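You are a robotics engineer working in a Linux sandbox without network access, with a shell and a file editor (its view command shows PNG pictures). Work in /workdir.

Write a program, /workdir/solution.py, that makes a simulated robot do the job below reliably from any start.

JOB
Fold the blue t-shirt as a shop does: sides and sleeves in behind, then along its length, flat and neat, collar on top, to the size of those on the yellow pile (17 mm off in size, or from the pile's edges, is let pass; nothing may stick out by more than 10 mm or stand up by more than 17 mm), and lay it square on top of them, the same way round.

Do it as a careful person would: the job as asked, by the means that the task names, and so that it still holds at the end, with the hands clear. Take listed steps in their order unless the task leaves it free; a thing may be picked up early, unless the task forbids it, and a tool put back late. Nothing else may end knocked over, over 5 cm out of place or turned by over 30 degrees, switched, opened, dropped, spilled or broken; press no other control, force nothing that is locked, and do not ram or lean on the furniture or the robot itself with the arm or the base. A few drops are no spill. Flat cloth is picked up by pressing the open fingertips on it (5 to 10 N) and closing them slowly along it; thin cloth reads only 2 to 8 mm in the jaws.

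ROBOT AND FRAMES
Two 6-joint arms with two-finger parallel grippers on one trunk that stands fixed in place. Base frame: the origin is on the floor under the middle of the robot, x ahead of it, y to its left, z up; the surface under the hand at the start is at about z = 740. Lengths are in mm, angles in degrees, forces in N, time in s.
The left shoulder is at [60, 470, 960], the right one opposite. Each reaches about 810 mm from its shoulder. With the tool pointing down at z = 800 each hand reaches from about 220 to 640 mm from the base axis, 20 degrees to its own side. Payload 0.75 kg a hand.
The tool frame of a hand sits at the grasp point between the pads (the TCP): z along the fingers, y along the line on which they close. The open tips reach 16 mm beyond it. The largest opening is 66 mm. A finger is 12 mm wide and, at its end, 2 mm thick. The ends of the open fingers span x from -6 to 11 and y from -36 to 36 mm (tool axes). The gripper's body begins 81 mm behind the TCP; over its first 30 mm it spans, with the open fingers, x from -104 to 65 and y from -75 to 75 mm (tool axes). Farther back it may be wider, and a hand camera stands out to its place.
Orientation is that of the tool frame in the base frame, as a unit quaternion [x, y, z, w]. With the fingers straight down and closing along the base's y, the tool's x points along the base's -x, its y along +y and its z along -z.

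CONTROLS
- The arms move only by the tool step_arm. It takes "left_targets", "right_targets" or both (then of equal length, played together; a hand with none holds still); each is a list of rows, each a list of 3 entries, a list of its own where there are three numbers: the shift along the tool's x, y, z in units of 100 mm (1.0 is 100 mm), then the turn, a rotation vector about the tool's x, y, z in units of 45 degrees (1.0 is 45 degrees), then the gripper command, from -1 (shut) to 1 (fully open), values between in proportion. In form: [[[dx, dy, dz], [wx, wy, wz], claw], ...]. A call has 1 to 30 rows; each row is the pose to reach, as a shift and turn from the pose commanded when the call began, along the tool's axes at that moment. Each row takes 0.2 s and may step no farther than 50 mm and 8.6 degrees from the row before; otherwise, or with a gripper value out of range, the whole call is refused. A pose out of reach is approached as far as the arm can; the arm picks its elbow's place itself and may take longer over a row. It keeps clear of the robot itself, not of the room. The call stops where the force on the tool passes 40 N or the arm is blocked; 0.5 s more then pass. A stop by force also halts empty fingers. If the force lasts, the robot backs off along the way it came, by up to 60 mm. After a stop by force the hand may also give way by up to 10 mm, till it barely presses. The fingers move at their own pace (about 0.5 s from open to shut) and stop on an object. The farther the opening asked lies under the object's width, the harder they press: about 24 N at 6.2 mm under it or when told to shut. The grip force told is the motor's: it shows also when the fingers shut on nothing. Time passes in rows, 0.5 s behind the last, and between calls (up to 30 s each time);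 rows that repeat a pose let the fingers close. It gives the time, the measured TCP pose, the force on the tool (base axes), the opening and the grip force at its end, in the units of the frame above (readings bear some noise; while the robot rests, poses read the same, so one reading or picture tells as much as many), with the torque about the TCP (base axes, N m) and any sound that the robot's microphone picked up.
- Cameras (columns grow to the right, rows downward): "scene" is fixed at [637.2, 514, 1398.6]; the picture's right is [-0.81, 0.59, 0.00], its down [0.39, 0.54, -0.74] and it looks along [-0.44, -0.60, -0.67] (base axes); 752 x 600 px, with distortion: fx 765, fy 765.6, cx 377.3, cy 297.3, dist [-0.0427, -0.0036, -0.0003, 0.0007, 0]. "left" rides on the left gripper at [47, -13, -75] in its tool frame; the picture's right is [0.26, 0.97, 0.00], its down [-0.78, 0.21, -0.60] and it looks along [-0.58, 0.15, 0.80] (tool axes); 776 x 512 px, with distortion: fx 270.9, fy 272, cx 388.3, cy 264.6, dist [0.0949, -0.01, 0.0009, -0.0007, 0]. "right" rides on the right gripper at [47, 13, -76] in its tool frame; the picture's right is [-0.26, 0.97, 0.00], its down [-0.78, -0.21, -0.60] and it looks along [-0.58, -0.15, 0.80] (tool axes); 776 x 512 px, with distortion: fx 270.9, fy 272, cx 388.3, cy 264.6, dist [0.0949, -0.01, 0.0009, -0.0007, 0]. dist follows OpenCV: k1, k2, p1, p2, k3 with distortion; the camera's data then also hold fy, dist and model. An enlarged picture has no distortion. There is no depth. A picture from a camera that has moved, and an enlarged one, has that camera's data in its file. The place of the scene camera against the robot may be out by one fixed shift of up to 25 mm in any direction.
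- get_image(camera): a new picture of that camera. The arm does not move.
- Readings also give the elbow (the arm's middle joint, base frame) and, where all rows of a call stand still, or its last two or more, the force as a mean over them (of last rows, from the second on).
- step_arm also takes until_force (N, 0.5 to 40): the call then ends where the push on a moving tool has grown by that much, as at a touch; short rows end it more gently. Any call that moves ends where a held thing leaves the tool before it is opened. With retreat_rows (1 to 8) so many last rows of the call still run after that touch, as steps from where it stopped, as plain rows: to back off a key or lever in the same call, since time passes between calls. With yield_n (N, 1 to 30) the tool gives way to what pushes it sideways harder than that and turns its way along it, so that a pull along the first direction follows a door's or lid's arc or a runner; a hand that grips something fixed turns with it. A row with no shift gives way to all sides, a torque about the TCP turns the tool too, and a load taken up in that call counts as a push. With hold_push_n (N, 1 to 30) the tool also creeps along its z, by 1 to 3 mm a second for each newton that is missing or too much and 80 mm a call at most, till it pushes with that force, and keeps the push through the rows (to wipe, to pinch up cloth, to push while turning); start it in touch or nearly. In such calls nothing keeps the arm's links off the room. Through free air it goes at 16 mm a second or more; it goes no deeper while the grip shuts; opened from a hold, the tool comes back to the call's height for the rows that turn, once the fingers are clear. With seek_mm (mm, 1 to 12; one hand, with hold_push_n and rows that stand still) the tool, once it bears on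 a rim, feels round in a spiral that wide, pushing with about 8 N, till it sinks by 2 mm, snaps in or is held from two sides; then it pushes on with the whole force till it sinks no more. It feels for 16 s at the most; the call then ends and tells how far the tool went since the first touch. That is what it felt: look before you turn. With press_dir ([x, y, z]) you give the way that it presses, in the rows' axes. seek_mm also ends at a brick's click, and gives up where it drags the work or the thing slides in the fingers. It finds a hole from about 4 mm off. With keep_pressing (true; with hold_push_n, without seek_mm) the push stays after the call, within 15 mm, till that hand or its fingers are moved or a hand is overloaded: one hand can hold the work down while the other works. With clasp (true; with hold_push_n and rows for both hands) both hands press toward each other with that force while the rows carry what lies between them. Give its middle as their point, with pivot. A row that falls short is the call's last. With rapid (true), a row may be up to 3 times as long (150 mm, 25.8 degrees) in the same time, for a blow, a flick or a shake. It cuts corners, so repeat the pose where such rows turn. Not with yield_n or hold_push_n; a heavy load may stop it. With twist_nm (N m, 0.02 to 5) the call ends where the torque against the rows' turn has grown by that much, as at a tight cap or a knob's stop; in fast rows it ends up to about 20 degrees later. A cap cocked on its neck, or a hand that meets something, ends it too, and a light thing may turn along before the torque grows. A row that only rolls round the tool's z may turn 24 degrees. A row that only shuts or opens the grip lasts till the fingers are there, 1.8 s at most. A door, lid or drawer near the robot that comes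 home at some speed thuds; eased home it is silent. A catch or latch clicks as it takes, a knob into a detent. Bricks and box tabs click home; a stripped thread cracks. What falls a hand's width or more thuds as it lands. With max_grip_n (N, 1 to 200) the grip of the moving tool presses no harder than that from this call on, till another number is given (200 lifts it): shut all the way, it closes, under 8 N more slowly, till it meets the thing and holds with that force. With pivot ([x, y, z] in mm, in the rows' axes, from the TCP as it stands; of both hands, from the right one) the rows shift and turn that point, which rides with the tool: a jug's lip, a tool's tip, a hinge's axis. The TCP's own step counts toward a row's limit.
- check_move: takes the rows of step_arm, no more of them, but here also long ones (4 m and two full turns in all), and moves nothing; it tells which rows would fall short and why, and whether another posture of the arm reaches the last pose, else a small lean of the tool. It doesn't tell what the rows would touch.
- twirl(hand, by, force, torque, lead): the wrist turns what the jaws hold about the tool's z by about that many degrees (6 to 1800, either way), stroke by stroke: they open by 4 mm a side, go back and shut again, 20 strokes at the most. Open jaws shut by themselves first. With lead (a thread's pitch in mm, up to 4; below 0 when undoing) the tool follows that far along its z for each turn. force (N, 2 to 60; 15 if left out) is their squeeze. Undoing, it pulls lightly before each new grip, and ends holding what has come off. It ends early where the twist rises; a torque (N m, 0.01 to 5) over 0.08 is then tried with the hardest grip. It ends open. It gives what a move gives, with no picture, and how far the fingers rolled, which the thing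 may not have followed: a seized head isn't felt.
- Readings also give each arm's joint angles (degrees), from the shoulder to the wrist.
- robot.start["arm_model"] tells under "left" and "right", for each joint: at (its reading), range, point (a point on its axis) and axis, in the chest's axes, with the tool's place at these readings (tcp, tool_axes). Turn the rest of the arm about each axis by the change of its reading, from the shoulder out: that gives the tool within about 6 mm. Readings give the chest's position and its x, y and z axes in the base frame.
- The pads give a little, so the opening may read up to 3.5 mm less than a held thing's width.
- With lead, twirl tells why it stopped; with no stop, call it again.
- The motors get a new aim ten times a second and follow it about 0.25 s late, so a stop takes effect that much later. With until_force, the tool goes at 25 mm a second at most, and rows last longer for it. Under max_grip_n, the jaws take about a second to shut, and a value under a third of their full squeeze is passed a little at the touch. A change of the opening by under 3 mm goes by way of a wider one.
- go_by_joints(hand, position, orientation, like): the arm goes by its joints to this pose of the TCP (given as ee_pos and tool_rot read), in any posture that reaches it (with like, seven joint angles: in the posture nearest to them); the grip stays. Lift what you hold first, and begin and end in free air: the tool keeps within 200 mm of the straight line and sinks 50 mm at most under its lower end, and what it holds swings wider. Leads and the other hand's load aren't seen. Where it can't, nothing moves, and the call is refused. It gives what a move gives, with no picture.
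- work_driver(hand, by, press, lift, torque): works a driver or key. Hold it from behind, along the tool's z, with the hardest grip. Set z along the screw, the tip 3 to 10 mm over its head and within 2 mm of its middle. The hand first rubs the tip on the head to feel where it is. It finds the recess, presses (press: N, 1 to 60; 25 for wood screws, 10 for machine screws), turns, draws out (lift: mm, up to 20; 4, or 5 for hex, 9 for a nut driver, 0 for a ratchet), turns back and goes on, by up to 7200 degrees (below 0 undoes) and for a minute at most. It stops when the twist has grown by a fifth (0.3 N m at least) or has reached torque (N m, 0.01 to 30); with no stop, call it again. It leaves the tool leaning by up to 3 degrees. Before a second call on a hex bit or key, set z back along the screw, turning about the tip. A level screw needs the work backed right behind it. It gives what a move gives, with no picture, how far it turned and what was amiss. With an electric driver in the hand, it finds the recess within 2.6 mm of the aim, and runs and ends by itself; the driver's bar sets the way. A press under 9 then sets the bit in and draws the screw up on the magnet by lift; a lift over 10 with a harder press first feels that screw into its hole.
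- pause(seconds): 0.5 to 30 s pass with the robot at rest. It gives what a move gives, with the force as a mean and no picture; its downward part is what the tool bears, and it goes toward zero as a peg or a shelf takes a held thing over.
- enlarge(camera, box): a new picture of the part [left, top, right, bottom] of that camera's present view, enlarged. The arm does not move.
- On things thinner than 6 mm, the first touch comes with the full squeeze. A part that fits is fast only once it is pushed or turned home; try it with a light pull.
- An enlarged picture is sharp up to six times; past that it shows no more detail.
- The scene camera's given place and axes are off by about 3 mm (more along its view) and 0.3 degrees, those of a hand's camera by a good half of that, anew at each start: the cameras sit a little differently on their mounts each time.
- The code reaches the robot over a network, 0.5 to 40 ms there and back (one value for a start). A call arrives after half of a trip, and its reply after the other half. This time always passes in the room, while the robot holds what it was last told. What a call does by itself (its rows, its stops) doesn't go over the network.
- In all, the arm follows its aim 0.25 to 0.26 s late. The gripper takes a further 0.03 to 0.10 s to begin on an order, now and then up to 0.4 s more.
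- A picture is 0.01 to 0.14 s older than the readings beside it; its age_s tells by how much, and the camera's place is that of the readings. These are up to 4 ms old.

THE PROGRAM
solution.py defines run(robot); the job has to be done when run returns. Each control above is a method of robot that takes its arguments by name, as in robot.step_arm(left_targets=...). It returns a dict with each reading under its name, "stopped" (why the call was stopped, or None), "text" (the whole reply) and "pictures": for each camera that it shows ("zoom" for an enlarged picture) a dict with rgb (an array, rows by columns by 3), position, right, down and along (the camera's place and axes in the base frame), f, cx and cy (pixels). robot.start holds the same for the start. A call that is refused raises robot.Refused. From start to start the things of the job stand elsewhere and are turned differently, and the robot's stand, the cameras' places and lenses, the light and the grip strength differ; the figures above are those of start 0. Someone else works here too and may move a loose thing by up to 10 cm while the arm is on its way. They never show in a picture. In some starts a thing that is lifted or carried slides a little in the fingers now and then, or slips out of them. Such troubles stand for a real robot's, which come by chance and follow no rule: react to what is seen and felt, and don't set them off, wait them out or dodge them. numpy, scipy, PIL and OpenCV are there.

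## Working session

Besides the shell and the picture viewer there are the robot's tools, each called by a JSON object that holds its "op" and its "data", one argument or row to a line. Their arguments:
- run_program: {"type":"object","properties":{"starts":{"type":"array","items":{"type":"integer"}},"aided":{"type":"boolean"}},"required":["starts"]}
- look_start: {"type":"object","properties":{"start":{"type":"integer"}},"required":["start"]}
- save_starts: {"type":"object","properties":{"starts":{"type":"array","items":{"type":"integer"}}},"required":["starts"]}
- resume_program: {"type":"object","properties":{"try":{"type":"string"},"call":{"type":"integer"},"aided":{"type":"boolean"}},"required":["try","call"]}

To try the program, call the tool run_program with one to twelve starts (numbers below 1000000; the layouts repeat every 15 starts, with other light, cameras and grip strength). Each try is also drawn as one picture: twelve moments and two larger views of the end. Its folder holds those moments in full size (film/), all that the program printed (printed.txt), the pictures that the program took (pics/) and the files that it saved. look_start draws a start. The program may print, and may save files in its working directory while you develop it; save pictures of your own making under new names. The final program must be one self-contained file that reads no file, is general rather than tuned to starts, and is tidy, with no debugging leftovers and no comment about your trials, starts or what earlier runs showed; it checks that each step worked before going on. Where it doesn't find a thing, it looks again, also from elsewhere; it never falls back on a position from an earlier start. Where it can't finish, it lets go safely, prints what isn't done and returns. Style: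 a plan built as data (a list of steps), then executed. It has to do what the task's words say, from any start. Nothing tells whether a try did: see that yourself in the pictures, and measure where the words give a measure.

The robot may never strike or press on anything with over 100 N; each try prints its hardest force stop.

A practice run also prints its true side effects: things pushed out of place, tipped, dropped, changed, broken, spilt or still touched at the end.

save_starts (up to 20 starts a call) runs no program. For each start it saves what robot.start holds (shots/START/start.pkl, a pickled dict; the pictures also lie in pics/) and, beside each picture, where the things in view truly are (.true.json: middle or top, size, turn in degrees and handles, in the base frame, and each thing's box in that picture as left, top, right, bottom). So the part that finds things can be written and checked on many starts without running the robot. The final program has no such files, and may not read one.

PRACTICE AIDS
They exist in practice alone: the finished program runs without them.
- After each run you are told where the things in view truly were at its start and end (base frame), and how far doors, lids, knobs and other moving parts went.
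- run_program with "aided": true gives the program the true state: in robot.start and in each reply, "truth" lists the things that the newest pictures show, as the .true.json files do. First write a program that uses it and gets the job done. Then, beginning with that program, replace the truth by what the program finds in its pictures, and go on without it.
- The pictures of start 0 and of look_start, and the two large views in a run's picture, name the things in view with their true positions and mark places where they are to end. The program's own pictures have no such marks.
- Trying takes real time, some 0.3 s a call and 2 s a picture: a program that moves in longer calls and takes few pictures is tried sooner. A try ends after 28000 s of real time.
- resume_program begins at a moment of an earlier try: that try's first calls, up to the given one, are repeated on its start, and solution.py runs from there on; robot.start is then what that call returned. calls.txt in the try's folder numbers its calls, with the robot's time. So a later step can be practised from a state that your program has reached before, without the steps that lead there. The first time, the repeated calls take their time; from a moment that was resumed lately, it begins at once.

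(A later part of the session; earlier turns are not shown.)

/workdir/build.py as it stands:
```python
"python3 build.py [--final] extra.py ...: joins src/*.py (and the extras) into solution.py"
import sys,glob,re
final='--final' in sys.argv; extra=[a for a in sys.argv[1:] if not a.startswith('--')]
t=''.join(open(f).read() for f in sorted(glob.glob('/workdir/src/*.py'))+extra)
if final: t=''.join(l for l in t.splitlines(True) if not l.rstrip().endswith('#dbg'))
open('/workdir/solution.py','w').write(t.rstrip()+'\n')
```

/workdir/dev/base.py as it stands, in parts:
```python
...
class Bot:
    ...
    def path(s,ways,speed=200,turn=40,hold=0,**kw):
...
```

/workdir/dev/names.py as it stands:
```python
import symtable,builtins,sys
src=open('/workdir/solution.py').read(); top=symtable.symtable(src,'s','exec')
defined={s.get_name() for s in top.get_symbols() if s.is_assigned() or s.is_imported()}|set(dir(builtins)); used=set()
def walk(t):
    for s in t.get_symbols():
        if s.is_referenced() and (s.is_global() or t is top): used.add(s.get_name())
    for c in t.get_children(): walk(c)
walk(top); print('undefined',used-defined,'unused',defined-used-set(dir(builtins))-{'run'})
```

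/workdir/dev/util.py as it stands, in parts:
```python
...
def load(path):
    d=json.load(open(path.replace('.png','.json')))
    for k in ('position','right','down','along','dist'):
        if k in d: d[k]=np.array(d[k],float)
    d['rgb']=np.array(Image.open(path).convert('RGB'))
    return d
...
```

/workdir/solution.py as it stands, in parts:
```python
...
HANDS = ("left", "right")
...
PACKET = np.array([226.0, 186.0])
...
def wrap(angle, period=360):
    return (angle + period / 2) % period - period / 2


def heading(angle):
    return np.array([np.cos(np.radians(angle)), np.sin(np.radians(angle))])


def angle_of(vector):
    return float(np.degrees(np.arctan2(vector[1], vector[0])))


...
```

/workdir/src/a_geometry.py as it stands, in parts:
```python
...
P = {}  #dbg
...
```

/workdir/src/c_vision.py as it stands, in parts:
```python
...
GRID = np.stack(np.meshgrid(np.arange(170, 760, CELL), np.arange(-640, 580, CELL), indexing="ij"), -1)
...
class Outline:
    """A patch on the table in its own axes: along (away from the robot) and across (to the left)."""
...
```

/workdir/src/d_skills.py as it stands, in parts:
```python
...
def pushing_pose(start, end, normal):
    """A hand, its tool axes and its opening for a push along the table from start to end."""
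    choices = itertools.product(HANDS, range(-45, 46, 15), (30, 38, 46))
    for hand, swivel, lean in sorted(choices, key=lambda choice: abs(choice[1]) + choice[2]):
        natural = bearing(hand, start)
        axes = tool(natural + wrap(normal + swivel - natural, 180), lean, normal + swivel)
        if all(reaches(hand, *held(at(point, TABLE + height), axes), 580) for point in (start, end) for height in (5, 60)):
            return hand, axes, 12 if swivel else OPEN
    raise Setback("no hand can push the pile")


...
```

```bash
cd /workdir && cat src/e_steps.py src/f_plan.py; cat dev/p.py dev/x3.py
```

```text
# ---------------------------------------------------------------- steps

class Job:
    """What the steps hand on to one another."""

    def __init__(self, robot):
        self.arms = Arms(robot)
        self.pile = None
        self.pile_shift = np.zeros(2)
        self.near_edge = self.left_edge = self.right_bound = None
        self.middle = 0.0
        self.line = 0.0
        self.first_pinch = None
        self.holder = None
        self.held_by_tip = False
        self.hem_hand = None
        self.span = None


def calibrate(job):
    arms, views = job.arms, {hand: [] for hand in HANDS}
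    for hand in HANDS:
        arms.take_aim(hand)
    for x, y, z, yaw, lean in ((330, 300, 1100, 0, 0), (420, 340, 1130, 65, 45), (400, 300, 1000, 20, 15),
                               (330, 260, 970, -65, 15), (330, 280, 1100, -95, 30)):
        arms.swing({hand: (mirrored(hand, x, y, z), tool(SIDE[hand] * yaw, lean)) for hand in HANDS}, jaws=OPEN)
        for hand in HANDS:
            views[hand].append(arms.look(hand))
    for hand in HANDS:
        arms.zero[hand] = joint_zeros(views[hand])
    job.pile = pile_outline(views["left"])
    job.right_bound = right_bound(views["left"] + views["right"], job.pile.points[:, 1].min() - 80)
    job.near_edge, job.left_edge = table_edges(views["left"] + views["right"], job.pile)
    log('zero', arms.zero, 'bound', job.right_bound, job.near_edge, job.left_edge, job.pile.centre)  #dbg


def make_room(job):
    """Slide the pile to the left if it stands where the shirt is to be folded, and choose the line for that."""
    pile = find_pile(job)
    shift = min(150 - pile.points[:, 1].min(), job.left_edge - 68 - pile.centre[1])
    if shift > 25:
        move_pile(job, (0, shift))
    left = job.pile.points[:, 1].min()
    job.middle = np.clip(max((job.right_bound + left) / 2, left - 260), -120, 60)
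    job.line = np.clip(left - 200, -60, 15)
    log('lane', job.middle, job.line)  #dbg


def lift(job, hand):
    """Raise one hand with its cloth towards the middle of the lane."""
    arms = job.arms
    above = at((arms.place(hand)[:2] + (440, job.middle / 2)) / 2, 1080)
    arms.trace([arms.shifted({hand: 70 * UP}), {hand: (above, leaned(hand, above, tool(bearing(hand, above)), 30))}])


def put_down(job):
    hand, arms = job.holder, job.arms
    lift(job, hand)
    arms.trace([{hand: carrying(hand, at((430, job.middle), 860), tool(bearing(hand, (430, job.middle))))}])
    let_go(arms, [hand], OPEN)


def pick_up(job):
    arms = job.arms
    if job.first_pinch:
        (hand, spot), heights, job.first_pinch = job.first_pinch, [TABLE], None
    else:
        views = overlook(arms, job.middle)
        depth = ndimage.distance_transform_edt(shirt_map(views, TABLE + 25))
        inner = GRID[depth > 0.6 * depth.max()]
        spot = inner[np.linalg.norm(inner - (400, 0), axis=1).argmin()]
        hand, heights = "left" if spot[1] > 0 else "right", [TABLE + 25, TABLE]
    arms.swing({OTHER[hand]: rest_pose(OTHER[hand])})
    for z in heights:
        if pinch(arms, {hand: (at(spot, z), pinch_axes(hand, at(spot, z)), 50)}, press=z == TABLE):
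            break
    check_hold(arms, [hand])
    lift(job, hand)
    job.holder, job.held_by_tip, job.hem_hand = hand, False, None


def take_diagonal(job):
    """From tip to lowest tip, until the hands hold a hem corner and the opposite sleeve."""
    arms = job.arms
    depths = itertools.cycle((2, -22, 14))
    depth = next(depths)
    for _ in range(7):
        hang(arms, job.holder)
        span = grab_lowest(arms, job.holder, depth)
        log('span', span)  #dbg
        if span is None:
            depth = next(depths)
            continue
        depth = 2
        points = {hand: np.array([470, job.middle / 2 + SIDE[hand] * max(span - 50, 240) / 2, 1230]) for hand in HANDS}
        arms.swing({hand: (point, leaned(hand, point, tool(bearing(hand, point)), 40)) for hand, point in points.items()})
        check_hold(arms)
        if job.held_by_tip and span > 420:
            job.span = span
            return
        arms.shift({job.holder: 20 * UP}, 40, jaws=OPEN)
        job.holder, job.held_by_tip, job.hem_hand = OTHER[job.holder], True, None
    put_down(job)
    raise Setback("the shirt does not hang out to its full length")


def take_sleeves(job):
    """Lay the loose sleeve on the table and change the hem corner for it: it lies on that corner's side."""
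    arms = job.arms

    def station(x, z):
        return abreast(x, job.middle, z, job.span - 20, 50 if x > 450 else 70, 15 if x > 450 else 0)

    arms.trace([station(520, 1140)], rest=3)
    arms.trace([station(515, 1080), station(400, 920), station(325, 860), station(285, 835)], 160)
    check_hold(arms)
    hand = job.hem_hand or job.holder
    let_go(arms, [hand])
    point = np.array([400, job.middle + SIDE[hand] * 200, 1150])
    arms.swing({hand: (point, leaned(hand, point, tool(-25 * SIDE[hand], 12)))}, jaws=OPEN)
    view = arms.look(hand)
    points = GRID[shirt_map([view])]
    points = points[SIDE[hand] * (points[:, 1] - job.middle) > -170]
    tip = outermost(points, heading(0), 12)
    log('far tip', hand, tip - (0, job.middle))  #dbg
    if SIDE[hand] * (tip[1] - job.middle) < 0:
        job.holder = job.hem_hand = OTHER[hand]
        lift(job, job.holder)
        return take_diagonal
    tip = outermost(points, heading(15 * SIDE[hand]))
    outward = angle_of(tip - points[np.linalg.norm(points - tip, axis=1) < 50].mean(0))
    spot = at(tip - 14 * heading(outward), TABLE)
    pinch(arms, {hand: (spot, pinch_axes(hand, spot, outward, 1.5), 44)})
    check_hold(arms)
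    arms.shift({hand: 80 * UP for hand in HANDS})


def lay_by_sleeves(job):
    """Spread the hem out, away from the robot."""
    arms = job.arms

    def station(x, z):
        return abreast(x, job.middle, z, 400, 50 if x > 450 else 70, 15 if x > 450 else 0)

    arms.trace([station(430, 1100), station(515, 1170)], rest=4)
    arms.trace([station(510, 1100), station(380, 935), station(315, 870), station(280, 825)], 160)
    check_hold(arms)
    let_go(arms, HANDS)


def turn_over(job, hem_middle, ahead):
    """Begin again with a hand across the shirt, which ends with the other face up."""
    hand = "left" if hem_middle[1] > 0 else "right"
    job.first_pinch = hand, hem_middle - 70 * heading(ahead) - 100 * heading(ahead + 90 * SIDE[hand])
    return pick_up


def take_hem(job):
    """Pinch both hem corners, provided that the front lies down."""
    arms = job.arms
    views = overlook(arms, job.middle)
    mask = shirt_map(views)
    points = GRID[mask]
    points = points[points[:, 0] > points[:, 0].max() - 130]
    corners = {hand: outermost(points, heading(40 * SIDE[hand])) for hand in HANDS}
    across, middle = corners["left"] - corners["right"], (corners["left"] + corners["right"]) / 2
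    ahead = angle_of(across) - 90
    peek(arms, 'spread'); log('hem', corners, length(across), ahead, 'print', print_area(views, mask))  #dbg
    if not 270 < length(across) < 350 or abs(ahead) > 30:
        raise Setback("the hem does not lie spread out")
    if print_area(views, mask) > 150:
        return turn_over(job, middle, ahead)
    outward = {hand: ahead + 45 * SIDE[hand] for hand in HANDS}
    spots = {hand: at(corners[hand] - 8 * heading(outward[hand]), TABLE) for hand in HANDS}
    pinch(arms, {hand: (spots[hand], pinch_axes(hand, spots[hand], outward[hand]), 34) for hand in HANDS},
          closer_tip(outward, 8))
    check_hold(arms)
    job.span = length(fingertips(arms, "left") - fingertips(arms, "right"))
    arms.shift({hand: 70 * UP for hand in HANDS})


def lay_flat(job):
    """Let the collar touch down far away and draw the shirt flat towards the robot, front up."""
    arms = job.arms
    on = np.clip(job.near_edge - 225, 0, 25)

    def station(x, height):
        return abreast(x + on, job.line, TABLE + 32 + height, job.span + 14, 60 if x < 500 else 45)

    arms.trace([station(460, 250), station(560, 470), station(644, 470)], rest=4)
    peek(arms, 'hang')  #dbg
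    arms.trace([station(x, height) for x, height in P['lay']], 140)
    check_hold(arms)
    let_go(arms, HANDS)


def survey(job):
    """The shirt as it lies with its hem towards the robot, and the area of its print."""
    views = overlook(job.arms, job.line)
    mask = shirt_map(views)
    shirt = Outline(mask, 0)
    shirt.straighten((40, 80), (170, 210))
    peek(job.arms, 'flat'); log('flat', shirt.near, shirt.size, shirt.ahead, print_area(views, mask), 'widths', [round(shirt.width(a, a + 20)) for a in range(20, 390, 50)], 'middles', [round(shirt.middle(a, a + 20)) for a in range(20, 390, 50)])  #dbg
    return shirt, print_area(views, mask)


def tuck_side(job, shirt, hand, fold, end):
    """Lift the shirt by the line at fold so that its side hangs, and lay the line down at end with the side beneath."""
    arms, near = job.arms, OTHER[hand]
    ends = shirt.local[np.abs(shirt.local[:, 1] - fold) < 4, 0] - shirt.near
    hem = max(ends.min() + 20, ends.min() + job.near_edge + 12 - shirt.point(ends.min(), fold)[0])
    spots = {hand: at(shirt.point(ends.max() - 16, fold), TABLE), near: at(shirt.point(hem, fold), TABLE)}
    axes = {hand: pinch_axes(hand, spots[hand], shirt.ahead + 90, 0.4),
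            near: leaned(near, spots[near] + 10 * UP, tool(shirt.ahead, -12), 0, 590)}
    log('tuck', spots, fold, end)  #dbg
    pinch(arms, {each: (spots[each], axes[each], P['open']) for each in HANDS})
    log('widths', [arms.reading[h + '_width'] for h in HANDS]); peek(arms, 'pinched')  #dbg
    check_hold(arms)
    taut = {hand: P['taut'], near: -P['taut']}

    def station(across, height, on=0.0):
        return {each: carrying(each, spots[each] + at(np.array([taut[each] + on, across]) @ shirt.axes, height), axes[each])
                for each in HANDS}

    side, on = SIDE[hand], np.clip(job.near_edge + 22 - spots[near][0], 0, 15)
    arms.trace([station(side * out, height) for out, height in P['up']], 120, rest=2)
    peek(arms, 'up')  #dbg
    arms.trace([station(side * out, height) for out, height in P['down']], 100)
    arms.trace([arms.trued(station(end - fold, P['h'], on))], 70)
    check_hold(arms); peek(arms, 'laid')  #dbg
    let_go(arms, HANDS)


def tuck_left(job):
    shirt, printed = survey(job)
    if printed < P.get('print', 600):
        return turn_over(job, shirt.point(0, shirt.middle(40, 80)), shirt.ahead + 180)
    fold = shirt.middle(40, 210) + P['u1']
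    room = min(job.pile.points[:, 1].min() - 25, 90) - shirt.point(210, fold)[1]
    tuck_side(job, shirt, "left", fold, fold + max(room, P['drag']))
    job.line += max(room, 0)


def tuck_right(job):
    shirt, _ = survey(job)
    fold = shirt.edge("left", 30, 380) - P['u2']
    excess = shirt.point(210, shirt.edge("left", 30, 380))[1] - (job.pile.points[:, 1].min() + pile_way(job.pile) - 25)
    tuck_side(job, shirt, "right", fold, fold - max(excess, P['drag']))
    job.line -= max(excess, 0)


def find_pile(job):
    job.pile = pile_outline(view_pile(job.arms, job.pile.centre))
    log('pile', job.pile.centre, job.pile.ahead, job.pile.size); peek(job.arms, 'pile')  #dbg
    return job.pile


def move_pile(job, shift):
    before = job.pile.centre
    push_pile(job.arms, before, job.pile.ahead, shift)
    job.pile_shift = job.pile_shift + find_pile(job).centre - before


def pile_way(pile):
    """How far the pile has to go along y for the right hand to reach over its far end."""
    reach = pile.centre + np.array([100, -70]) @ pile.axes - SHOULDER["right"][:2]
    return 0.0 if length(reach) < 796 else np.sqrt(786 ** 2 - reach[0] ** 2) - reach[1]


def draw_pile_near(job):
    job.arms.swing({"right": rest_pose("right")})
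    find_pile(job)
    for _ in range(2):
        if pile_way(job.pile):
            move_pile(job, (0, pile_way(job.pile)))


def lay_on_pile(job):
    """Lift the strip across its middle, so that it folds, and lay it on the pile collar first, the hem beneath."""
    arms, pile = job.arms, job.pile
    strip, _ = survey(job)
    strip.straighten((40, 80), (300, 360))
    grip = strip.size[0] - P['L1']
    line, half = strip.middle(grip - 20, grip + 20), strip.width(grip - 20, grip + 20) / 2 - P['in2']
    pinch(arms, {hand: (at(strip.point(grip, line + SIDE[hand] * half), TABLE),
                        sideways(hand, strip.ahead, P['yaw2'], P['lean2'], 0), P['open2']) for hand in HANDS})
    log('widths', [arms.reading[h + '_width'] for h in HANDS]); peek(arms, 'pinched')  #dbg
    check_hold(arms)
    spread = half + P['out2']

    def station(middle, ahead, z, leans, yaw=P['yaw3']):
        return {hand: held(at(middle + SIDE[hand] * spread * heading(ahead + 90), z), sideways(hand, ahead, yaw, lean, 0))
                for hand, lean in zip(HANDS, leans)}

    arms.trace([station(strip.point(grip, line), strip.ahead, TABLE + height, (lean, lean), yaw)
                for height, lean, yaw in P['rise']], 100)
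    peek(arms, 'hung')  #dbg
    goal = pile.centre - (PACKET[0] / 2 - P['back']) * pile.axes[0]

    def over(on, height):
        return station(goal + on * pile.axes[0], pile.ahead, TABLE + PILE_HEIGHT + height, (35 + height / 15, 46 + height / 5.5))

    arms.trace([over(*P['path'][0])], 120)
    check_hold(arms)
    peek(arms, 'over')  #dbg
    arms.trace([arms.trued(over(*stop)) for stop in P['path'][1:3]], 80)
    peek(arms, 'touch')  #dbg
    arms.trace([arms.trued(over(*stop)) for stop in P['path'][3:-1]], 80)
    peek(arms, 'low')  #dbg
    last = over(*P['path'][-1])
    arms.trace([arms.trued(last)], 50)
    log('miss', {h: arms.place(h) - last[h][0] for h in HANDS}); peek(arms, 'laid')  #dbg
    let_go(arms, HANDS, 44)
    arms.swing({"right": rest_pose("right")})
    arms.swing({'right': (np.array([pile.centre[0] - 40, pile.centre[1] - 230, 850]), tool(70, 62))}); arms.look('right'); arms.swing({'right': rest_pose('right')})  #dbg
    done = Outline(shirt_map(view_pile(arms, pile.centre), TABLE + PILE_HEIGHT + 14), pile.ahead)  #dbg
    log('done', done.centre - pile.centre, done.size); peek(arms, 'done')  #dbg


def put_pile_back(job):
    if length(job.pile_shift) > 12:
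        push_pile(job.arms, job.pile.centre, job.pile.ahead, -job.pile_shift)
        view_pile(job.arms, job.pile.centre - job.pile_shift); peek(job.arms, 'back')  #dbg

# ---------------------------------------------------------------- plan

PLAN = [
    ("find the joints' errors, the pile and the free part of the table", calibrate),
    ("make room for folding", make_room),
    ("pick the shirt up", pick_up),
    ("hold it by a hem corner and the opposite sleeve", take_diagonal),
    ("hold it by both sleeves", take_sleeves),
    ("spread the hem out", lay_by_sleeves),
    ("hold it by both hem corners", take_hem),
    ("lay it flat, front up", lay_flat),
    ("fold the left side and sleeve in behind", tuck_left),
    ("fold the right side and sleeve in behind", tuck_right),
    ("bring the pile within reach of both hands", draw_pile_near),
    ("fold it along its length and lay it on the pile", lay_on_pile),
    ("slide the pile back to its place", put_pile_back),
]
MOST_STEPS = 90


def release(job, hands):
    arms = job.arms
    arms.shift({hand: 0 * UP for hand in hands}, jaws=OPEN, rest=2)
    low = [hand for hand in hands if arms.place(hand)[2] < 900]
    if low:
        arms.trace([{hand: carrying(hand, at(arms.place(hand), 920), arms.aim(hand)[1]) for hand in low}])
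    arms.swing({hand: rest_pose(hand) for hand in hands})


def recover(job):
    """After a setback: let go of the shirt, but for one hand, and give the step to go on with."""
    arms = job.arms
    holding = [hand for hand in HANDS if arms.holds(hand)][:1]
    release(job, [hand for hand in HANDS if hand not in holding])
    if job.pile is None:
        return calibrate
    if not holding:
        return make_room
    job.holder, job.held_by_tip, job.hem_hand = holding[0], False, None
    if job.pile_shift[1] > -15:
        lift(job, job.holder)
        return take_diagonal
    put_down(job)
    return make_room


def run(robot):
    job = Job(robot)
    actions = [action for _, action in PLAN]
    index, action = 0, calibrate
    if 'RESUME' in globals(): index = RESUME(job, actions); action = actions[index]  #dbg
    for _ in range(MOST_STEPS):
        log('=====', action.__name__, 'call', robot._n, 't', job.arms.reading.get('time'))  #dbg
        pickle.dump(({k: (vars(v) if k == 'pile' and v else v) for k, v in vars(job).items() if k != 'arms'}, dict({k: getattr(job.arms, k) for k in ('zero', 'sent', 'jaws')}, reading={k: v for k, v in job.arms.reading.items() if k != 'pictures'}), action.__name__), open('state_%d.pkl' % robot._n, 'wb'))  #dbg
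        if action.__name__ in globals().get('STOP_AT', ()) or job.arms.reading.get('time', 0) > globals().get('T_MAX', 1e9): return  #dbg
        try:
            again = action(job)
        except Setback as setback:
            print(f"{PLAN[index][0]}: {setback}")
            log('SETBACK', setback); peek(job.arms, 'setback')  #dbg
            job.setbacks = getattr(job, 'setbacks', 0) + 1  #dbg
            if job.setbacks > globals().get('SETBACKS', 0) or index >= globals().get('NO_RETRY', 99): return  #dbg
            action = recover
            continue
        index = actions.index(again) if again else index + 1
        if index == len(PLAN):
            log('===== end call', robot._n)  #dbg
            return
        action = actions[index]
P.update(lay=[(646,385),(556,352),(410,235),(285,110),(214,16)])
P.update(open=34, taut=3, up=[(-15,60),(-70,125),(-135,150)], down=[(-120,125),(-60,85),(-22,48)], h=14, u1=84, u2=172, drag=4)
P.update(L1=226, in2=22, yaw2=80, lean2=10, open2=36, out2=3, yaw3=62, back=22)
P.update(rise=[(50,15,78),(130,30,72),(210,44,66),(300,54,62)])
P.update(path=[(190,262),(190,222),(162,186),(88,138),(15,72),(0,26)])
STOP_AT=('put_pile_back',)
SETBACKS=4; T_MAX=430; NO_RETRY=9
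```

```bash
cd /workdir && cat dev/resume.py; ls runs/034_start7/*.pkl; ls runs/082_start7/*.pkl; cat dev/u1.py | head -80; cat dev/fin.sh dev/last.sh dev/sl.sh dev/bs.py; nproc
```

```text
"python3 dev/resume.py RUN CALL(state number) [STEP] [python lines...] : builds solution.py that goes on from that state"
import sys,base64,subprocess,pickle
run,n=sys.argv[1:3]; raw=open(f'/workdir/runs/{run}/state_{n}.pkl','rb').read()
step=sys.argv[3] if len(sys.argv)>3 and sys.argv[3]!='-' else pickle.loads(raw)[2]
open('/workdir/dev/_r.py','w').write(f'''
import base64
STATE=pickle.loads(base64.b64decode({base64.b64encode(raw)!r}))
def RESUME(job,actions):
    vars(job).update(STATE[0]); vars(job.arms).update(STATE[1]); job.setbacks=0
    d=job.pile or dict(centre=np.array([400,335.])); job.pile=Outline.__new__(Outline); vars(job.pile).update(d)
    return [a.__name__ for a in actions].index({step!r})
_run=run
def run(robot):
    robot.start=STATE[1]['reading']; _run(robot)
'''+'\n'.join(open(a).read() if a.endswith('.py') else a for a in sys.argv[4:])+'\n')
subprocess.run(['python3','/workdir/build.py','/workdir/dev/_r.py']); tm=pickle.loads(raw)[1]['reading']['time']; print('resume',run,'call',[l.split()[0] for l in open(f'/workdir/runs/{run}/calls.txt') if l.split()[0].isdigit() and abs(float(l.split()[1])-tm)<.11],step)
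runs/034_start7/state_1.pkl
runs/034_start7/state_104.pkl
runs/034_start7/state_18.pkl
runs/034_start7/state_31.pkl
runs/034_start7/state_54.pkl
runs/034_start7/state_61.pkl
runs/034_start7/state_71.pkl
runs/034_start7/state_84.pkl
runs/034_start7/state_88.pkl
runs/082_start7/state_1.pkl
runs/082_start7/state_30.pkl
runs/082_start7/state_54.pkl
runs/082_start7/state_6.pkl
def lay_far(job):
    arms = job.arms
    job.hem_y, job.skew, job.ahead = -20, 0, 0
    def station(x, height):
        return abreast(x, job.hem_y, TABLE + 32 + height, job.span + 10, 60 if x < 500 else 45)
    arms.trace([station(460, 250), station(560, 470), station(640, 470)], rest=4)
    peek(arms, 'hang')
    arms.trace([station(x, height) for x, height in [(645,385),(560,350),(420,230),(300,105),(235,14)]], 140)
    check_hold(arms)
    let_go(arms, HANDS)

def tuck_side(job, hand):
    arms, side, shirt = job.arms, SIDE[hand], survey(job)
    peek(arms, 'flat')
    job.ahead = shirt.straighten((30, 70), (170, 210))
    fold = shirt.middle(30, 210) + 90 if hand == "left" else shirt.edge("left", 30, 380) - 183
    ends = shirt.local[np.abs(shirt.local[:, 1] - fold) < 4, 0] - shirt.near
    along = {hand: ends.max() - 16, OTHER[hand]: ends.min() + 16}
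    spots = {h: at(shirt.point(along[h], fold), TABLE) for h in HANDS}
    near = OTHER[hand]
    axes = {hand: pinch_axes(hand, spots[hand], job.ahead + 90, 0.4), near: leaned(near, spots[near] + 10 * UP, tool(job.ahead, -12), 0, 590)}
    log('tuck', spots, job.ahead, {h: axes[h][:, 1:].T.round(2).tolist() for h in HANDS})
    pinch(arms, {h: (spots[h], axes[h], P['open']) for h in HANDS})
    log('widths', [arms.reading[h + '_width'] for h in HANDS]); peek(arms, 'pinched')
    check_hold(arms)
    def station(out, height):
        return {h: carrying(h, at(shirt.point(along[h] + (P['taut'] if h == hand else -P['taut']), fold + side * out), TABLE + height), axes[h]) for h in HANDS}
    arms.trace([station(*s) for s in P['up']], 120, rest=2)
    peek(arms, 'up')
    arms.trace([station(*s) for s in P['down'][:2]], 100)
    peek(arms, 'down')
    arms.trace([station(*s) for s in P['down'][2:]], 100)
    check_hold(arms); peek(arms, 'laid')
    let_go(arms, HANDS)

def tuck_left(job): tuck_side(job, 'left')
def tuck_right(job): tuck_side(job, 'right')
def look_end(job): survey(job); peek(job.arms, 'end')
P.update(open=34, taut=3, up=[(-15,60),(-70,125),(-135,150)], down=[(-120,125),(-60,85),(-20,45),(0,20)])
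PLAN[:] = [('x', f) for f in (lay_far, tuck_left, tuck_right, look_end)]
#!/bin/bash
# fin.sh STEP scene-idx : log + scene pictures, final top view and side view
cd /workdir; date; R=$(ls runs | tail -1); dev/last.sh $1 | grep -v truth | cut -c1-220
python3 - <<F
import sys; sys.path.insert(0,'/workdir/dev')
from lib import *
run='/workdir/runs/$R'; fs=sorted(glob.glob(run+'/pics/*scene.png')); V=views_of(run)
def crop(im):
    l=np.log(im+6.); m=ndimage.binary_opening(l[...,2]-l[...,0]>.55,iterations=2); r,c=np.nonzero(m)
    if len(r)<50: return cv2.resize(im,(420,335))
    r0=int(np.clip(np.median(r)-170,0,im.shape[0]-335)); c0=int(np.clip(np.median(c)-210,0,im.shape[1]-420)); return im[r0:r0+335,c0:c0+420]
ims=[crop(load(fs[i])['rgb']) for i in $2 if -len(fs)<=i<len(fs)]
ims.append(mosaic(V[-2:],795,s=1,size=(335,420),x1=int(GRID[shirt_map(V[-2:],795)][:,0].mean()+167)))
im=V[-3].rgb[::-1,::-1]; l=np.log(im+6.); r,c=np.nonzero(ndimage.binary_opening(l[...,2]-l[...,0]>.55,iterations=2))
if len(r)>50:
    r0=int(np.clip(np.median(r)-80,0,512-168)); c0=int(np.clip((c.min()+c.max())/2-115,0,776-230)); ims.append(cv2.resize(im[r0:r0+183,c0:c0+230],(420,335),interpolation=cv2.INTER_CUBIC))
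sheet([np.uint8(255*(i/255.)**.7) for i in ims],3)
F
#!/bin/bash
# last.sh STEP scene-idx hand-idx [z]
cd /workdir; rm -f view/a.png; R=${R:-$(ls runs | tail -1)}; echo $R
dev/sl.sh $R $1 | grep -v "^left_\|^right_\|joints allow\|^chest" | sed 's/\. *\]/]/g; s/\.,/,/g; s/  */ /g; s/(\[/[/g; s/\])/]/g; s/, /,/g'
[ -n "$2" ] && python3 dev/sc.py $R "$2" "$3" $4
#!/bin/bash
# short log
grep -v "^  look" runs/$1/log.txt | sed -n "/===== ${2:-pick_up}/,\$p" | grep -v "${3:-^  t=}" | sed "s/'//g; s/\.0\b//g; s/own_corners: //; s/array//g" | uniq | cut -c1-190
"batch summary: python3 dev/bs.py [prefix]"
import sys,os,re,glob
p=sys.argv[1] if len(sys.argv)>1 else sorted(os.listdir('/workdir/runs'))[-1][:3]
S=dict(calibrate='cal',make_room='room',pick_up='pick',take_diagonal='diag',take_sleeves='slv',lay_by_sleeves='layS',take_hem='hem',lay_by_hem='layH',check_face='face',fold_left_sleeve='fL',fold_right_sleeve='fR',fold_sides='sides',fold_length='len',draw_pile_near='draw',lay_on_pile='lay',put_pile_back='back',recover='REC')
for r in sorted(glob.glob(f'/workdir/runs/{p}_*'),key=lambda r:int(r.split('start')[1])):
    o=[]
    for l in open(r+'/log.txt'):
        w=l.split()
        if l.startswith('====='): o.append(S.get(w[1],w[1])+(f"@{float(w[5]):.0f}" if w[1] in('check_face','end','put_pile_back','recover') and len(w)>5 else ''))
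        elif l.startswith('span'): o.append(w[1].split('.')[0])
        elif l.startswith('SETBACK'): o.append('<'+' '.join(w[1:])[:60]+'>')
    pr=open(r+'/printed.txt').read()
    print(r.split('start')[1],' '.join(o),('CRASH '+pr[-300:]) if 'Traceback' in pr else '')
2
```

```bash
cd /workdir && python3 - <<'E'
import re
s=open('src/d_skills.py').read()
s=s.replace("itertools.product(HANDS, range(-45, 46, 15), (30, 38, 46))","itertools.product(HANDS, range(-75, 76, 15), (30, 38, 46))")
open('src/d_skills.py','w').write(s)
E
python3 build.py; python3 - <<'E'
import sys; sys.path.insert(0,'/workdir')
import os; os.chdir('/tmp')
from solution import *
for name,c,sh in (('2',(524,155),94),('4',(451,189),58),('5',(433,138),110),('10',(384,95),150),('11',(426,100),150),('13',(476,224),30)):
  for ahead in (-12,0,12):
    for shift,centre in ((np.array([0,sh]),np.array(c,float)),(np.array([0,-sh]),np.array(c,float)+(0,sh))):
        way = angle_of(shift); normal = way - wrap(way - ahead, 90)
        half = PACKET[round((normal - ahead) / 90) % 2] / 2 + 8
        touch = centre - heading(way) * half / heading(way - normal)[0]
        start, end = touch - 22 * heading(way), touch + shift + 5 * heading(way)
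        try: h,a,o=pushing_pose(start,end,normal); r=(h,a[:,2].round(2).tolist(),o)
        except Setback as e: r=str(e)
        print(name,ahead,shift,r)
E
python3 - <<'E'
import pickle
import numpy as np
s=pickle.load(open('/workdir/runs/034_start7/state_104.pkl','rb')); print(s[0],s[2])
E
grep -n "=====" runs/034_start7/log.txt; head -5 runs/082_start7/log.txt | cut -c1-200; cat runs/082_start7/calls.txt | head -3
```

```text
2 -12 [ 0 94] ('left', [0.5, 0.03, -0.87], 12)
2 -12 [  0 -94] ('left', [-0.1, -0.49, -0.87], 66.0)
2 0 [ 0 94] ('left', [0.69, 0.19, -0.69], 12)
2 0 [  0 -94] ('left', [0.0, -0.5, -0.87], 66.0)
2 12 [ 0 94] no hand can push the pile
2 12 [  0 -94] ('left', [0.1, -0.49, -0.87], 66.0)
4 -12 [ 0 58] ('left', [0.42, 0.27, -0.87], 12)
4 -12 [  0 -58] ('left', [-0.1, -0.49, -0.87], 66.0)
4 0 [ 0 58] ('left', [0.35, 0.35, -0.87], 12)
4 0 [  0 -58] ('left', [0.0, -0.5, -0.87], 66.0)
4 12 [ 0 58] ('left', [0.37, 0.33, -0.87], 12)
4 12 [  0 -58] ('left', [0.1, -0.49, -0.87], 66.0)
5 -12 [  0 110] ('left', [0.48, 0.15, -0.87], 12)
5 -12 [   0 -110] ('left', [-0.1, -0.49, -0.87], 66.0)
5 0 [  0 110] ('left', [0.48, 0.13, -0.87], 12)
5 0 [   0 -110] ('left', [0.0, -0.5, -0.87], 66.0)
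5 12 [  0 110] ('left', [0.45, 0.23, -0.87], 12)
5 12 [   0 -110] ('left', [0.1, -0.49, -0.87], 66.0)
10 -12 [  0 150] ('left', [0.48, 0.15, -0.87], 12)
10 -12 [   0 -150] ('left', [-0.1, -0.49, -0.87], 66.0)
10 0 [  0 150] ('left', [0.48, 0.13, -0.87], 12)
10 0 [   0 -150] ('left', [0.0, -0.5, -0.87], 66.0)
10 12 [  0 150] ('right', [0.39, 0.6, -0.69], 12)
10 12 [   0 -150] ('left', [-0.03, -0.5, -0.87], 12)
11 -12 [  0 150] ('left', [0.5, 0.03, -0.87], 12)
11 -12 [   0 -150] ('left', [-0.1, -0.49, -0.87], 66.0)
11 0 [  0 150] ('left', [0.69, 0.19, -0.69], 12)
11 0 [   0 -150] ('left', [0.0, -0.5, -0.87], 66.0)
11 12 [  0 150] no hand can push the pile
11 12 [   0 -150] ('left', [0.1, -0.49, -0.87], 66.0)
13 -12 [ 0 30] ('left', [0.33, 0.37, -0.87], 12)
13 -12 [  0 -30] ('left', [-0.1, -0.49, -0.87], 66.0)
13 0 [ 0 30] ('left', [0.35, 0.35, -0.87], 12)
13 0 [  0 -30] ('left', [0.0, -0.5, -0.87], 66.0)
13 12 [ 0 30] ('left', [0.37, 0.33, -0.87], 12)
13 12 [  0 -30] ('left', [0.1, -0.49, -0.87], 66.0)
{'lane': np.float64(3.0), 'first_pinch': None, 'holder': 'right', 'held_by_tip': True, 'hem_hand': 'right', 'span': 288.9194584562936} lay_by_hem
1:===== calibrate call 1 t 0.0
34:===== pick_up call 18 t 14.2
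55:===== take_diagonal call 31 t 42.6
96:===== take_sleeves call 54 t 85.2
108:===== take_diagonal call 61 t 99.0
127:===== take_sleeves call 71 t 124.6
147:===== lay_by_sleeves call 84 t 146.8
156:===== take_hem call 88 t 157.8
192:===== lay_by_hem call 104 t 182.7
215:===== end call 115
===== lay_far call 1 t 182.7
  t=187.7 r=22 #2 l [ 640.  129. 1242.] err [  0.   -4.3 -16.2] rot 2 w 2.2 F [-8.4, 4.9, -4.9] q [-30.  29.  40.   0.  37.  15.]
  t=187.7 r=22 #2 r [ 640. -169. 1242.] err [  0.    2.9 -19.5] rot 2 w 1.7 F [-7.4, -3.9, -5.0] q [ 27.  26.  43.   0.  41. -18.]
peek hang [array([ 653.,  117., 1221.]), array([ 653., -160., 1216.])] [[[654.0, -152.0, 1209.0], [647.0, 128.0, 1225.0], [652.0, 144.0, 860.0], [668.0, -163.0, 860.0]], [638.0, 9.0, 788.0], 1237.0] [
  t=193.4 r=45 #4 l [235. 129. 786.] err [ 1.7  1.3 -2.3] rot 0 w 2.2 F [-0.5, -2.2, 1.7] q [-63.  25. 113.   0.  42.  -3.]
1 0.8 s go_by_joints
2 1.5 s go_by_joints
3 3.6 s step_arm
```

```bash
cd /workdir && sed -i 's/range(-75, 76, 15), (30, 38, 46)/range(-90, 91, 15), (30, 38, 46)/' src/d_skills.py && cat > dev/r7.py <<'E'
P['print']=-1
_R=RESUME
def RESUME(job,actions):
    i=_R(job,actions)
    job.near_edge,job.left_edge,job.right_bound,job.line=208,540,-270,0
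    job.pile=Outline((np.abs(GRID[...,0]-402)<118)&(np.abs(GRID[...,1]-338)<100))
    return i
E
python3 dev/resume.py 034_start7 104 lay_flat dev/p.py dev/r7.py; python3 dev/names.py
```

```text
resume 034_start7 call ['103'] lay_flat
undefined set() unused {'STOP_AT'}
```

{"op": "resume_program", "data": {
  "try": "034_start7",
  "call": 103,
  "aided": true
}}

```text
start 7: the program ran to its end; ended at 292 s after 81 calls; force stops 0; side effects: tee pile was pushed out of place; picture: runs/083_start7/film.png
truly, at the start (base frame, mm): blue t-shirt middle [423.0, 50.0, 768.0], its own corners (two of the hem, then the upper outer ends) [[493.0, 16.0, 742.0], [396.0, 16.0, 741.0], [459.0, 129.0, 741.0], [460.0, 83.0, 777.0]], the middle of its top edge [447.0, 87.0, 769.0], 22% lying open; folded yellow t-shirt middle [399.0, 338.0, 771.0], turned -90.0 degrees; folded yellow t-shirt middle [409.0, 341.0, 750.0], turned -93.0 degrees; red tape gun middle [539.0, -306.0, 769.0], turned 10.0 degrees
truly, at the end (base frame, mm): blue t-shirt middle [438.0, 11.0, 749.0], its own corners (two of the hem, then the upper outer ends) [[216.0, -42.0, 742.0], [219.0, 42.0, 753.0], [563.0, 71.0, 742.0], [565.0, 12.0, 754.0]], the middle of its top edge [631.0, 47.0, 742.0], 53% lying open; folded yellow t-shirt middle [399.0, 260.0, 771.0], turned -90.0 degrees; folded yellow t-shirt middle [410.0, 262.0, 750.0], turned -93.0 degrees; red tape gun middle [539.0, -306.0, 769.0], turned 10.0 degrees; brown carton left top flap middle [435.0, -455.0, 749.0], turned to 0.0 degrees (shut 90.0, open 0.0); brown carton left wall middle [345.0, -455.0, 749.0], turned to 2.0 degrees (shut 90.0, open 0.0); brown carton front top flap middle [439.0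, -490.0, 742.0], turned to 0.0 degrees (shut 90.0, open 0.0); brown carton left bottom flap middle [255.0, -455.0, 749.0], turned to 0.0 degrees (shut 90.0, open 0.0); brown carton middle [345.0, -490.0, 742.0], turned -90.0 degrees; brown carton front bottom flap middle [251.0, -490.0, 742.0], turned to 0.0 degrees (shut 90.0, open 0.0)
truly, parts that move: brown carton left top flap turns from 90 (shut) to 0 (open) degrees: 0 at the start, 0 to 0 on the way, 0 at the end; brown carton left wall turns from 90 (shut) to 0 (open) degrees: 2 at the start, 2 to 2 on the way, 2 at the end; brown carton front top flap turns from 90 (shut) to 0 (open) degrees: 0 at the start, 0 to 0 on the way, 0 at the end; brown carton left bottom flap turns from 90 (shut) to 0 (open) degrees: 0 at the start, 0 to 0 on the way, 0 at the end; brown carton front bottom flap turns from 90 (shut) to 0 (open) degrees: 0 at the start, 0 to 0 on the way, 0 at the end; light switch rocker turns from -7 (shut) to 7 (open) degrees: 7 at the start, 7 to 7 on the way, 7 at the end; door lever turns from 0 (shut) to 40 (open) degrees: -0 at the start, -0 to -0 on the way, -0 at the end
fold it along its length and lay it on the pile: a move fell short
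```

```bash
cd /workdir && dev/last.sh lay_flat "[1,2,3,4,5,6,7,8,9]" | grep -v truth | cut -c1-250; grep -A3 STOP runs/083_start7/log.txt | cut -c1-400; tail -12 runs/083_start7/log.txt | cut -c1-200
```

```text
083_start7
===== lay_flat call 1 t 182.7
peek hang [[ 658,140,1222],[ 658,-141,1217]] [[[659,-133,1210],[652,149,1225],[642,175,860],[673,-144,862]],[649,32,789],1237] []
===== tuck_left call 6 t 196.7
peek flat [[ 295,166,1153],[ 297,-167,1157]] [[[199,-131,756],[192,161,748],[536,218,763],[538,-198,743]],[614,44,745],764] [[399,338],-90)]
flat 181.4 [441.4 450.1] 1 0 widths [306,306,312,314,316,386,439,333] middles [13,12,13,13,13,0,0,3]
tuck {left: [584,107,740],right: [220. ,100.6,740]} 96.6 100.6
pinch miss {left: [0.3,0.9,3.2],right: [-1.8,-0.3,6.7]}
widths [2.7,1.9]
peek pinched [[587,107,744],[219,99,745]] [[[196,-117,756],[189,163,748],[550,207,758],[531,-192,743]],[614,54,743],764] [[399,338],-90)]
peek up [[593,-23,872],[219,-39,874]] [[[203,-115,757],[213,-9,804],[555,68,743],[532,-193,743]],[620,-29,823],885] [[399,338],-90)]
peek laid [[597,110,750],[226,105,750]] [[[206,-111,755],[219,58,749],[561,74,741],[538,-186,743]],[620,59,742],779] [[399,338],-90)]
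===== tuck_right call 29 t 223.3
peek flat [[ 298,169,1153],[ 298,-168,1158]] [[[206,-111,755],[219,56,752],[561,73,742],[538,-186,743]],[620,56,744],778] [[399,338],-90)]
flat 195.7 [430.9 321.6] -1.7 0 widths [218,216,204,210,216,275,310,253] middles [0,1,-4,-1,3,-20,-27,9]
tuck {right: [579.9,-79.6,740],left: [220. ,-68.4,740]} -61.4 -65.4
pinch miss {left: [ 1.7,-1.6,-0.8],right: [2.1,0.6,9.5]}
widths [7,3.2]
peek pinched [[221,-73,739],[584,-79,750]] [[[207,-103,751],[217,46,754],[561,73,742],[556,-174,743]],[625,46,742],776] [[399,338],-90)]
peek up [[220,70,872],[587,56,872]] [[[207,52,841],[220,72,754],[562,72,742],[561,42,768]],[630,74,773],885] [[399,338],-90)]
peek laid [[226,-71,750],[594,-79,752]] [[[211,-47,741],[218,44,753],[562,72,742],[564,14,756]],[630,47,742],770] [[399,338],-90)]
===== draw_pile_near call 52 t 256.7
pile [395. 334] 0 [216. 182]
peek pile [[ 332,379,1119],[ 335,-299,1079]] [[[216,-42,742],[219,42,753],[563,71,742],[565,12,754]],[631,47,742],770] [[399,338],-90)]
pushed left [ 0. -0.5 -0.9] [390.7 356.6 746.3] [395. 350.7]
pile [396. 256] 0 [218. 182]
peek pile [[ 326,377,1121],[ 334,-300,1079]] [[[216,-42,742],[219,42,753],[563,71,742],[565,12,754]],[631,47,742],770] [[399,260],-90)]
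===== lay_on_pile call 69 t 281.7
peek flat [[ 295,168,1153],[ 297,-168,1157]] [[[216,-42,742],[219,42,753],[563,71,742],[565,12,754]],[631,47,742],770] [[399,260],-90)]
flat 206.9 [430. 208] 1.2e-14 0 widths [183,182,184,186,186,186,194,204] middles [7,3,4,3,5,7,9,10]
STOP time: 290.2
right hand out of reach,approached as far as the arm can: row 2 (row 2: the arm would meet the other arm; short by 3 mm and 0 degrees)
SETBACK a move fell short
peek setback [[421,104,772],[425,-95,773]] [[[216,-42,742],[219,42,753],[563,71,742],[565,12,754]],[631,47,742],770] [[399,260],-90)]
STOP time: 290.2
left_ee_pos: [422.3, 103.5, 793.7]
left_tool_rot: [0.6, 0.7, -0.0, 0.0]
left_ft_force: [1.8, 17.8, 0.0]
right_ft_torque: [2.2, 0.0, -0.1]
right_width: 36.2
right_grip_force: 0.1
right_joint angles: [43.2, 42.1, 0.0, 77.7, 9.3, 54.1, -33.8]
right_elbow: [239.0, -301.9, 1141.9]
right hand out of reach, approached as far as the arm can: row 2 (row 2: the arm would meet the other arm; short by 3.0 mm and 0.0 degrees)
left joints allow a turn about the tool's z of: [140.0, -210.0]
right joints allow a turn about the tool's z of: [210.0, 0.0]
chest position: [-0.1, 0.0, 959.7]
chest axes: [[1.0, 0.0, 0.0], [0.0, 1.0, 0.0], [0.0, 0.0, 1.0]]
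SETBACK a move fell short
peek setback [array([421., 104., 772.]), array([425., -95., 773.])] [[[216.0, -42.0, 742.0], [219.0, 42.0, 753.0], [563.0, 71.0, 742.0], [565.0, 12.0, 754.0]], [631.0, 47.0, 742.0], 770.0] [([399.0, 2
```

View /workdir/view/a.png

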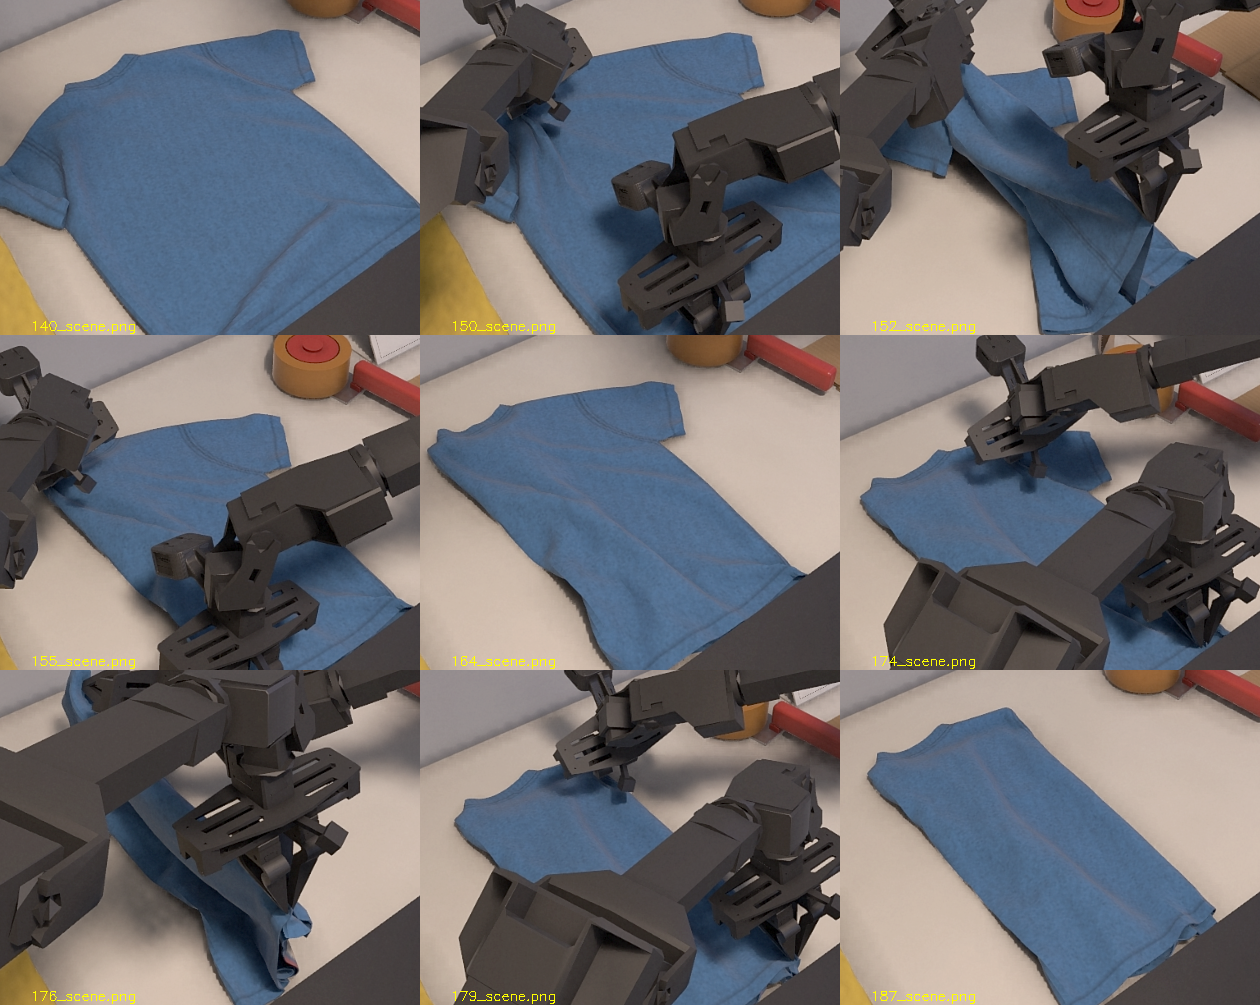

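```bash
cd /workdir && sed -i 's/lean2=10/lean2=27/; s/(50,15,78),(130,30,72),(210,44,66)/(50,28,78),(130,34,72),(210,44,66)/' dev/p.py && ls runs/083_start7/*.pkl && python3 dev/resume.py 083_start7 69 lay_on_pile dev/p.py
```

```text
runs/083_start7/state_1.pkl
runs/083_start7/state_29.pkl
runs/083_start7/state_52.pkl
runs/083_start7/state_6.pkl
runs/083_start7/state_69.pkl
resume 083_start7 call ['169', '170', '171'] lay_on_pile
```

```bash
cd /workdir && sed -n '166,174p' runs/083_start7/calls.txt
```

```text
166 279.2 s step_arm
167 280.1 s step_arm
168 280.1 s get_image
169 281.7 s step_arm
170 281.7 s get_image
171 281.8 s get_image
172 283.7 s step_arm
173 283.7 s get_image
174 283.8 s get_image
```

{"op": "resume_program", "data": {
  "try": "083_start7",
  "call": 171,
  "aided": true
}}

```text
start 7: the program ran to its end; ended at 341 s after 39 calls; force stops 0; side effects: tee pile was pushed out of place; picture: runs/084_start7/film.png
truly, at the start (base frame, mm): blue t-shirt middle [423.0, 50.0, 768.0], its own corners (two of the hem, then the upper outer ends) [[493.0, 16.0, 742.0], [396.0, 16.0, 741.0], [459.0, 129.0, 741.0], [460.0, 83.0, 777.0]], the middle of its top edge [447.0, 87.0, 769.0], 22% lying open; folded yellow t-shirt middle [399.0, 338.0, 771.0], turned -90.0 degrees; folded yellow t-shirt middle [409.0, 341.0, 750.0], turned -93.0 degrees; red tape gun middle [539.0, -306.0, 769.0], turned 10.0 degrees
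truly, at the end (base frame, mm): blue t-shirt middle [389.0, 257.0, 794.0], its own corners (two of the hem, then the upper outer ends) [[439.0, 189.0, 783.0], [452.0, 350.0, 783.0], [456.0, 291.0, 791.0], [447.0, 158.0, 762.0]], the middle of its top edge [513.0, 277.0, 782.0], 34% lying open; folded yellow t-shirt middle [399.0, 260.0, 771.0], turned -90.0 degrees; brown carton left wall middle [345.0, -455.0, 749.0], turned to 2.0 degrees (shut 90.0, open 0.0); brown carton left bottom flap middle [255.0, -455.0, 749.0], turned to 0.0 degrees (shut 90.0, open 0.0); brown carton left top flap middle [435.0, -455.0, 749.0], turned to 0.0 degrees (shut 90.0, open 0.0); red tape gun middle [539.0, -306.0, 769.0], turned 10.0 degrees; folded yellow t-shirt middle [410.0, 262.0, 750.0], turned -93.0 degrees; brown carton middle [345.0, -490.0, 742.0], turned -90.0 degrees; brown carton front bottom flap middle [251.0, -490.0, 742.0], turned to 0.0 degrees (shut 90.0, open 0.0); brown carton front top flap middle [439.0, -490.0, 742.0], turned to 0.0 degrees (shut 90.0, open 0.0)
truly, parts that move: brown carton left top flap turns from 90 (shut) to 0 (open) degrees: 0 at the start, 0 to 0 on the way, 0 at the end; brown carton left wall turns from 90 (shut) to 0 (open) degrees: 2 at the start, 2 to 2 on the way, 2 at the end; brown carton front top flap turns from 90 (shut) to 0 (open) degrees: 0 at the start, 0 to 0 on the way, 0 at the end; brown carton left bottom flap turns from 90 (shut) to 0 (open) degrees: 0 at the start, 0 to 0 on the way, 0 at the end; brown carton front bottom flap turns from 90 (shut) to 0 (open) degrees: 0 at the start, 0 to 0 on the way, 0 at the end; light switch rocker turns from -7 (shut) to 7 (open) degrees: 7 at the start, 7 to 7 on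 the way, 7 at the end; door lever turns from 0 (shut) to 40 (open) degrees: -0 at the start, -0 to -0 on the way, -0 at the end
```

```bash
cd /workdir && dev/fin.sh lay_on_pile "[1,2,3,4,5,6,7]"
```

```text
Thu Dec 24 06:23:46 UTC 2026
084_start7
===== lay_on_pile call 1 t 281.7
peek flat [[ 296,167,1153],[ 298,-169,1156]] [[[216,-42,742],[219,42,753],[563,71,742],[565,12,754]],[631,47,742],770] [[399,260],-90)]
flat 206.9 [430. 206] 1.2e-14 0 widths [185,182,183,186,186,186,194,202] middles [6,3,3,3,5,7,9,9]
pinch miss {left: [-1.7,-0.1,3.8],right: [1. ,2.8,9.5]}
widths [3.2,7.1]
peek pinched [[410,75,744],[415,-64,750]] [[[233,-52,742],[233,42,751],[560,71,742],[563,12,754]],[625,49,742],771] [[399,260],-90)]
peek hung [[ 408,80,1018],[ 413,-71,1018]] [[[389,-87,827],[379,77,823],[407,41,843],[412,-73,840]],[441,30,809],1031] [[399,260],-90)]
peek over [[ 489,329,1034],[ 501,179,1026]] [[[464,194,833],[456,332,840],[489,290,858],[508,174,852]],[523,272,826],1045] [[399,260],-90)]
peek touch [[472,333,968],[467,182,953]] [[[448,192,783],[454,348,783],[469,300,793],[470,171,782]],[522,285,757],978] [[399,260],-90)]
peek low [[321,332,860],[316,178,863]] [[[440,189,783],[453,349,783],[457,291,792],[446,157,764]],[516,275,781],874] [[399,260],-90)]
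miss {left: [-0.3,-1.7,4.1],right: [ 0.2,-1.3,7.7]}
peek laid [[305,329,812],[305,180,815]] [[[439,189,783],[452,350,783],[456,291,792],[447,158,763]],[512,277,782],826] [[399,260],-90)]
STOP time: 329.7
right hand out of reach,approached as far as the arm can: row 11 (row 11: the arm cant take that pose from this posture; short by 4 mm and 1 degrees)
done [-1. -8] [236. 226]
peek done [[ 329,298,1121],[ 330,-297,1074]] [[[439,189,783],[452,350,783],[456,291,791],[447,158,762]],[513,277,782],830] [[399,260],-90)]
===== put_pile_back call 40 t 340.9
```

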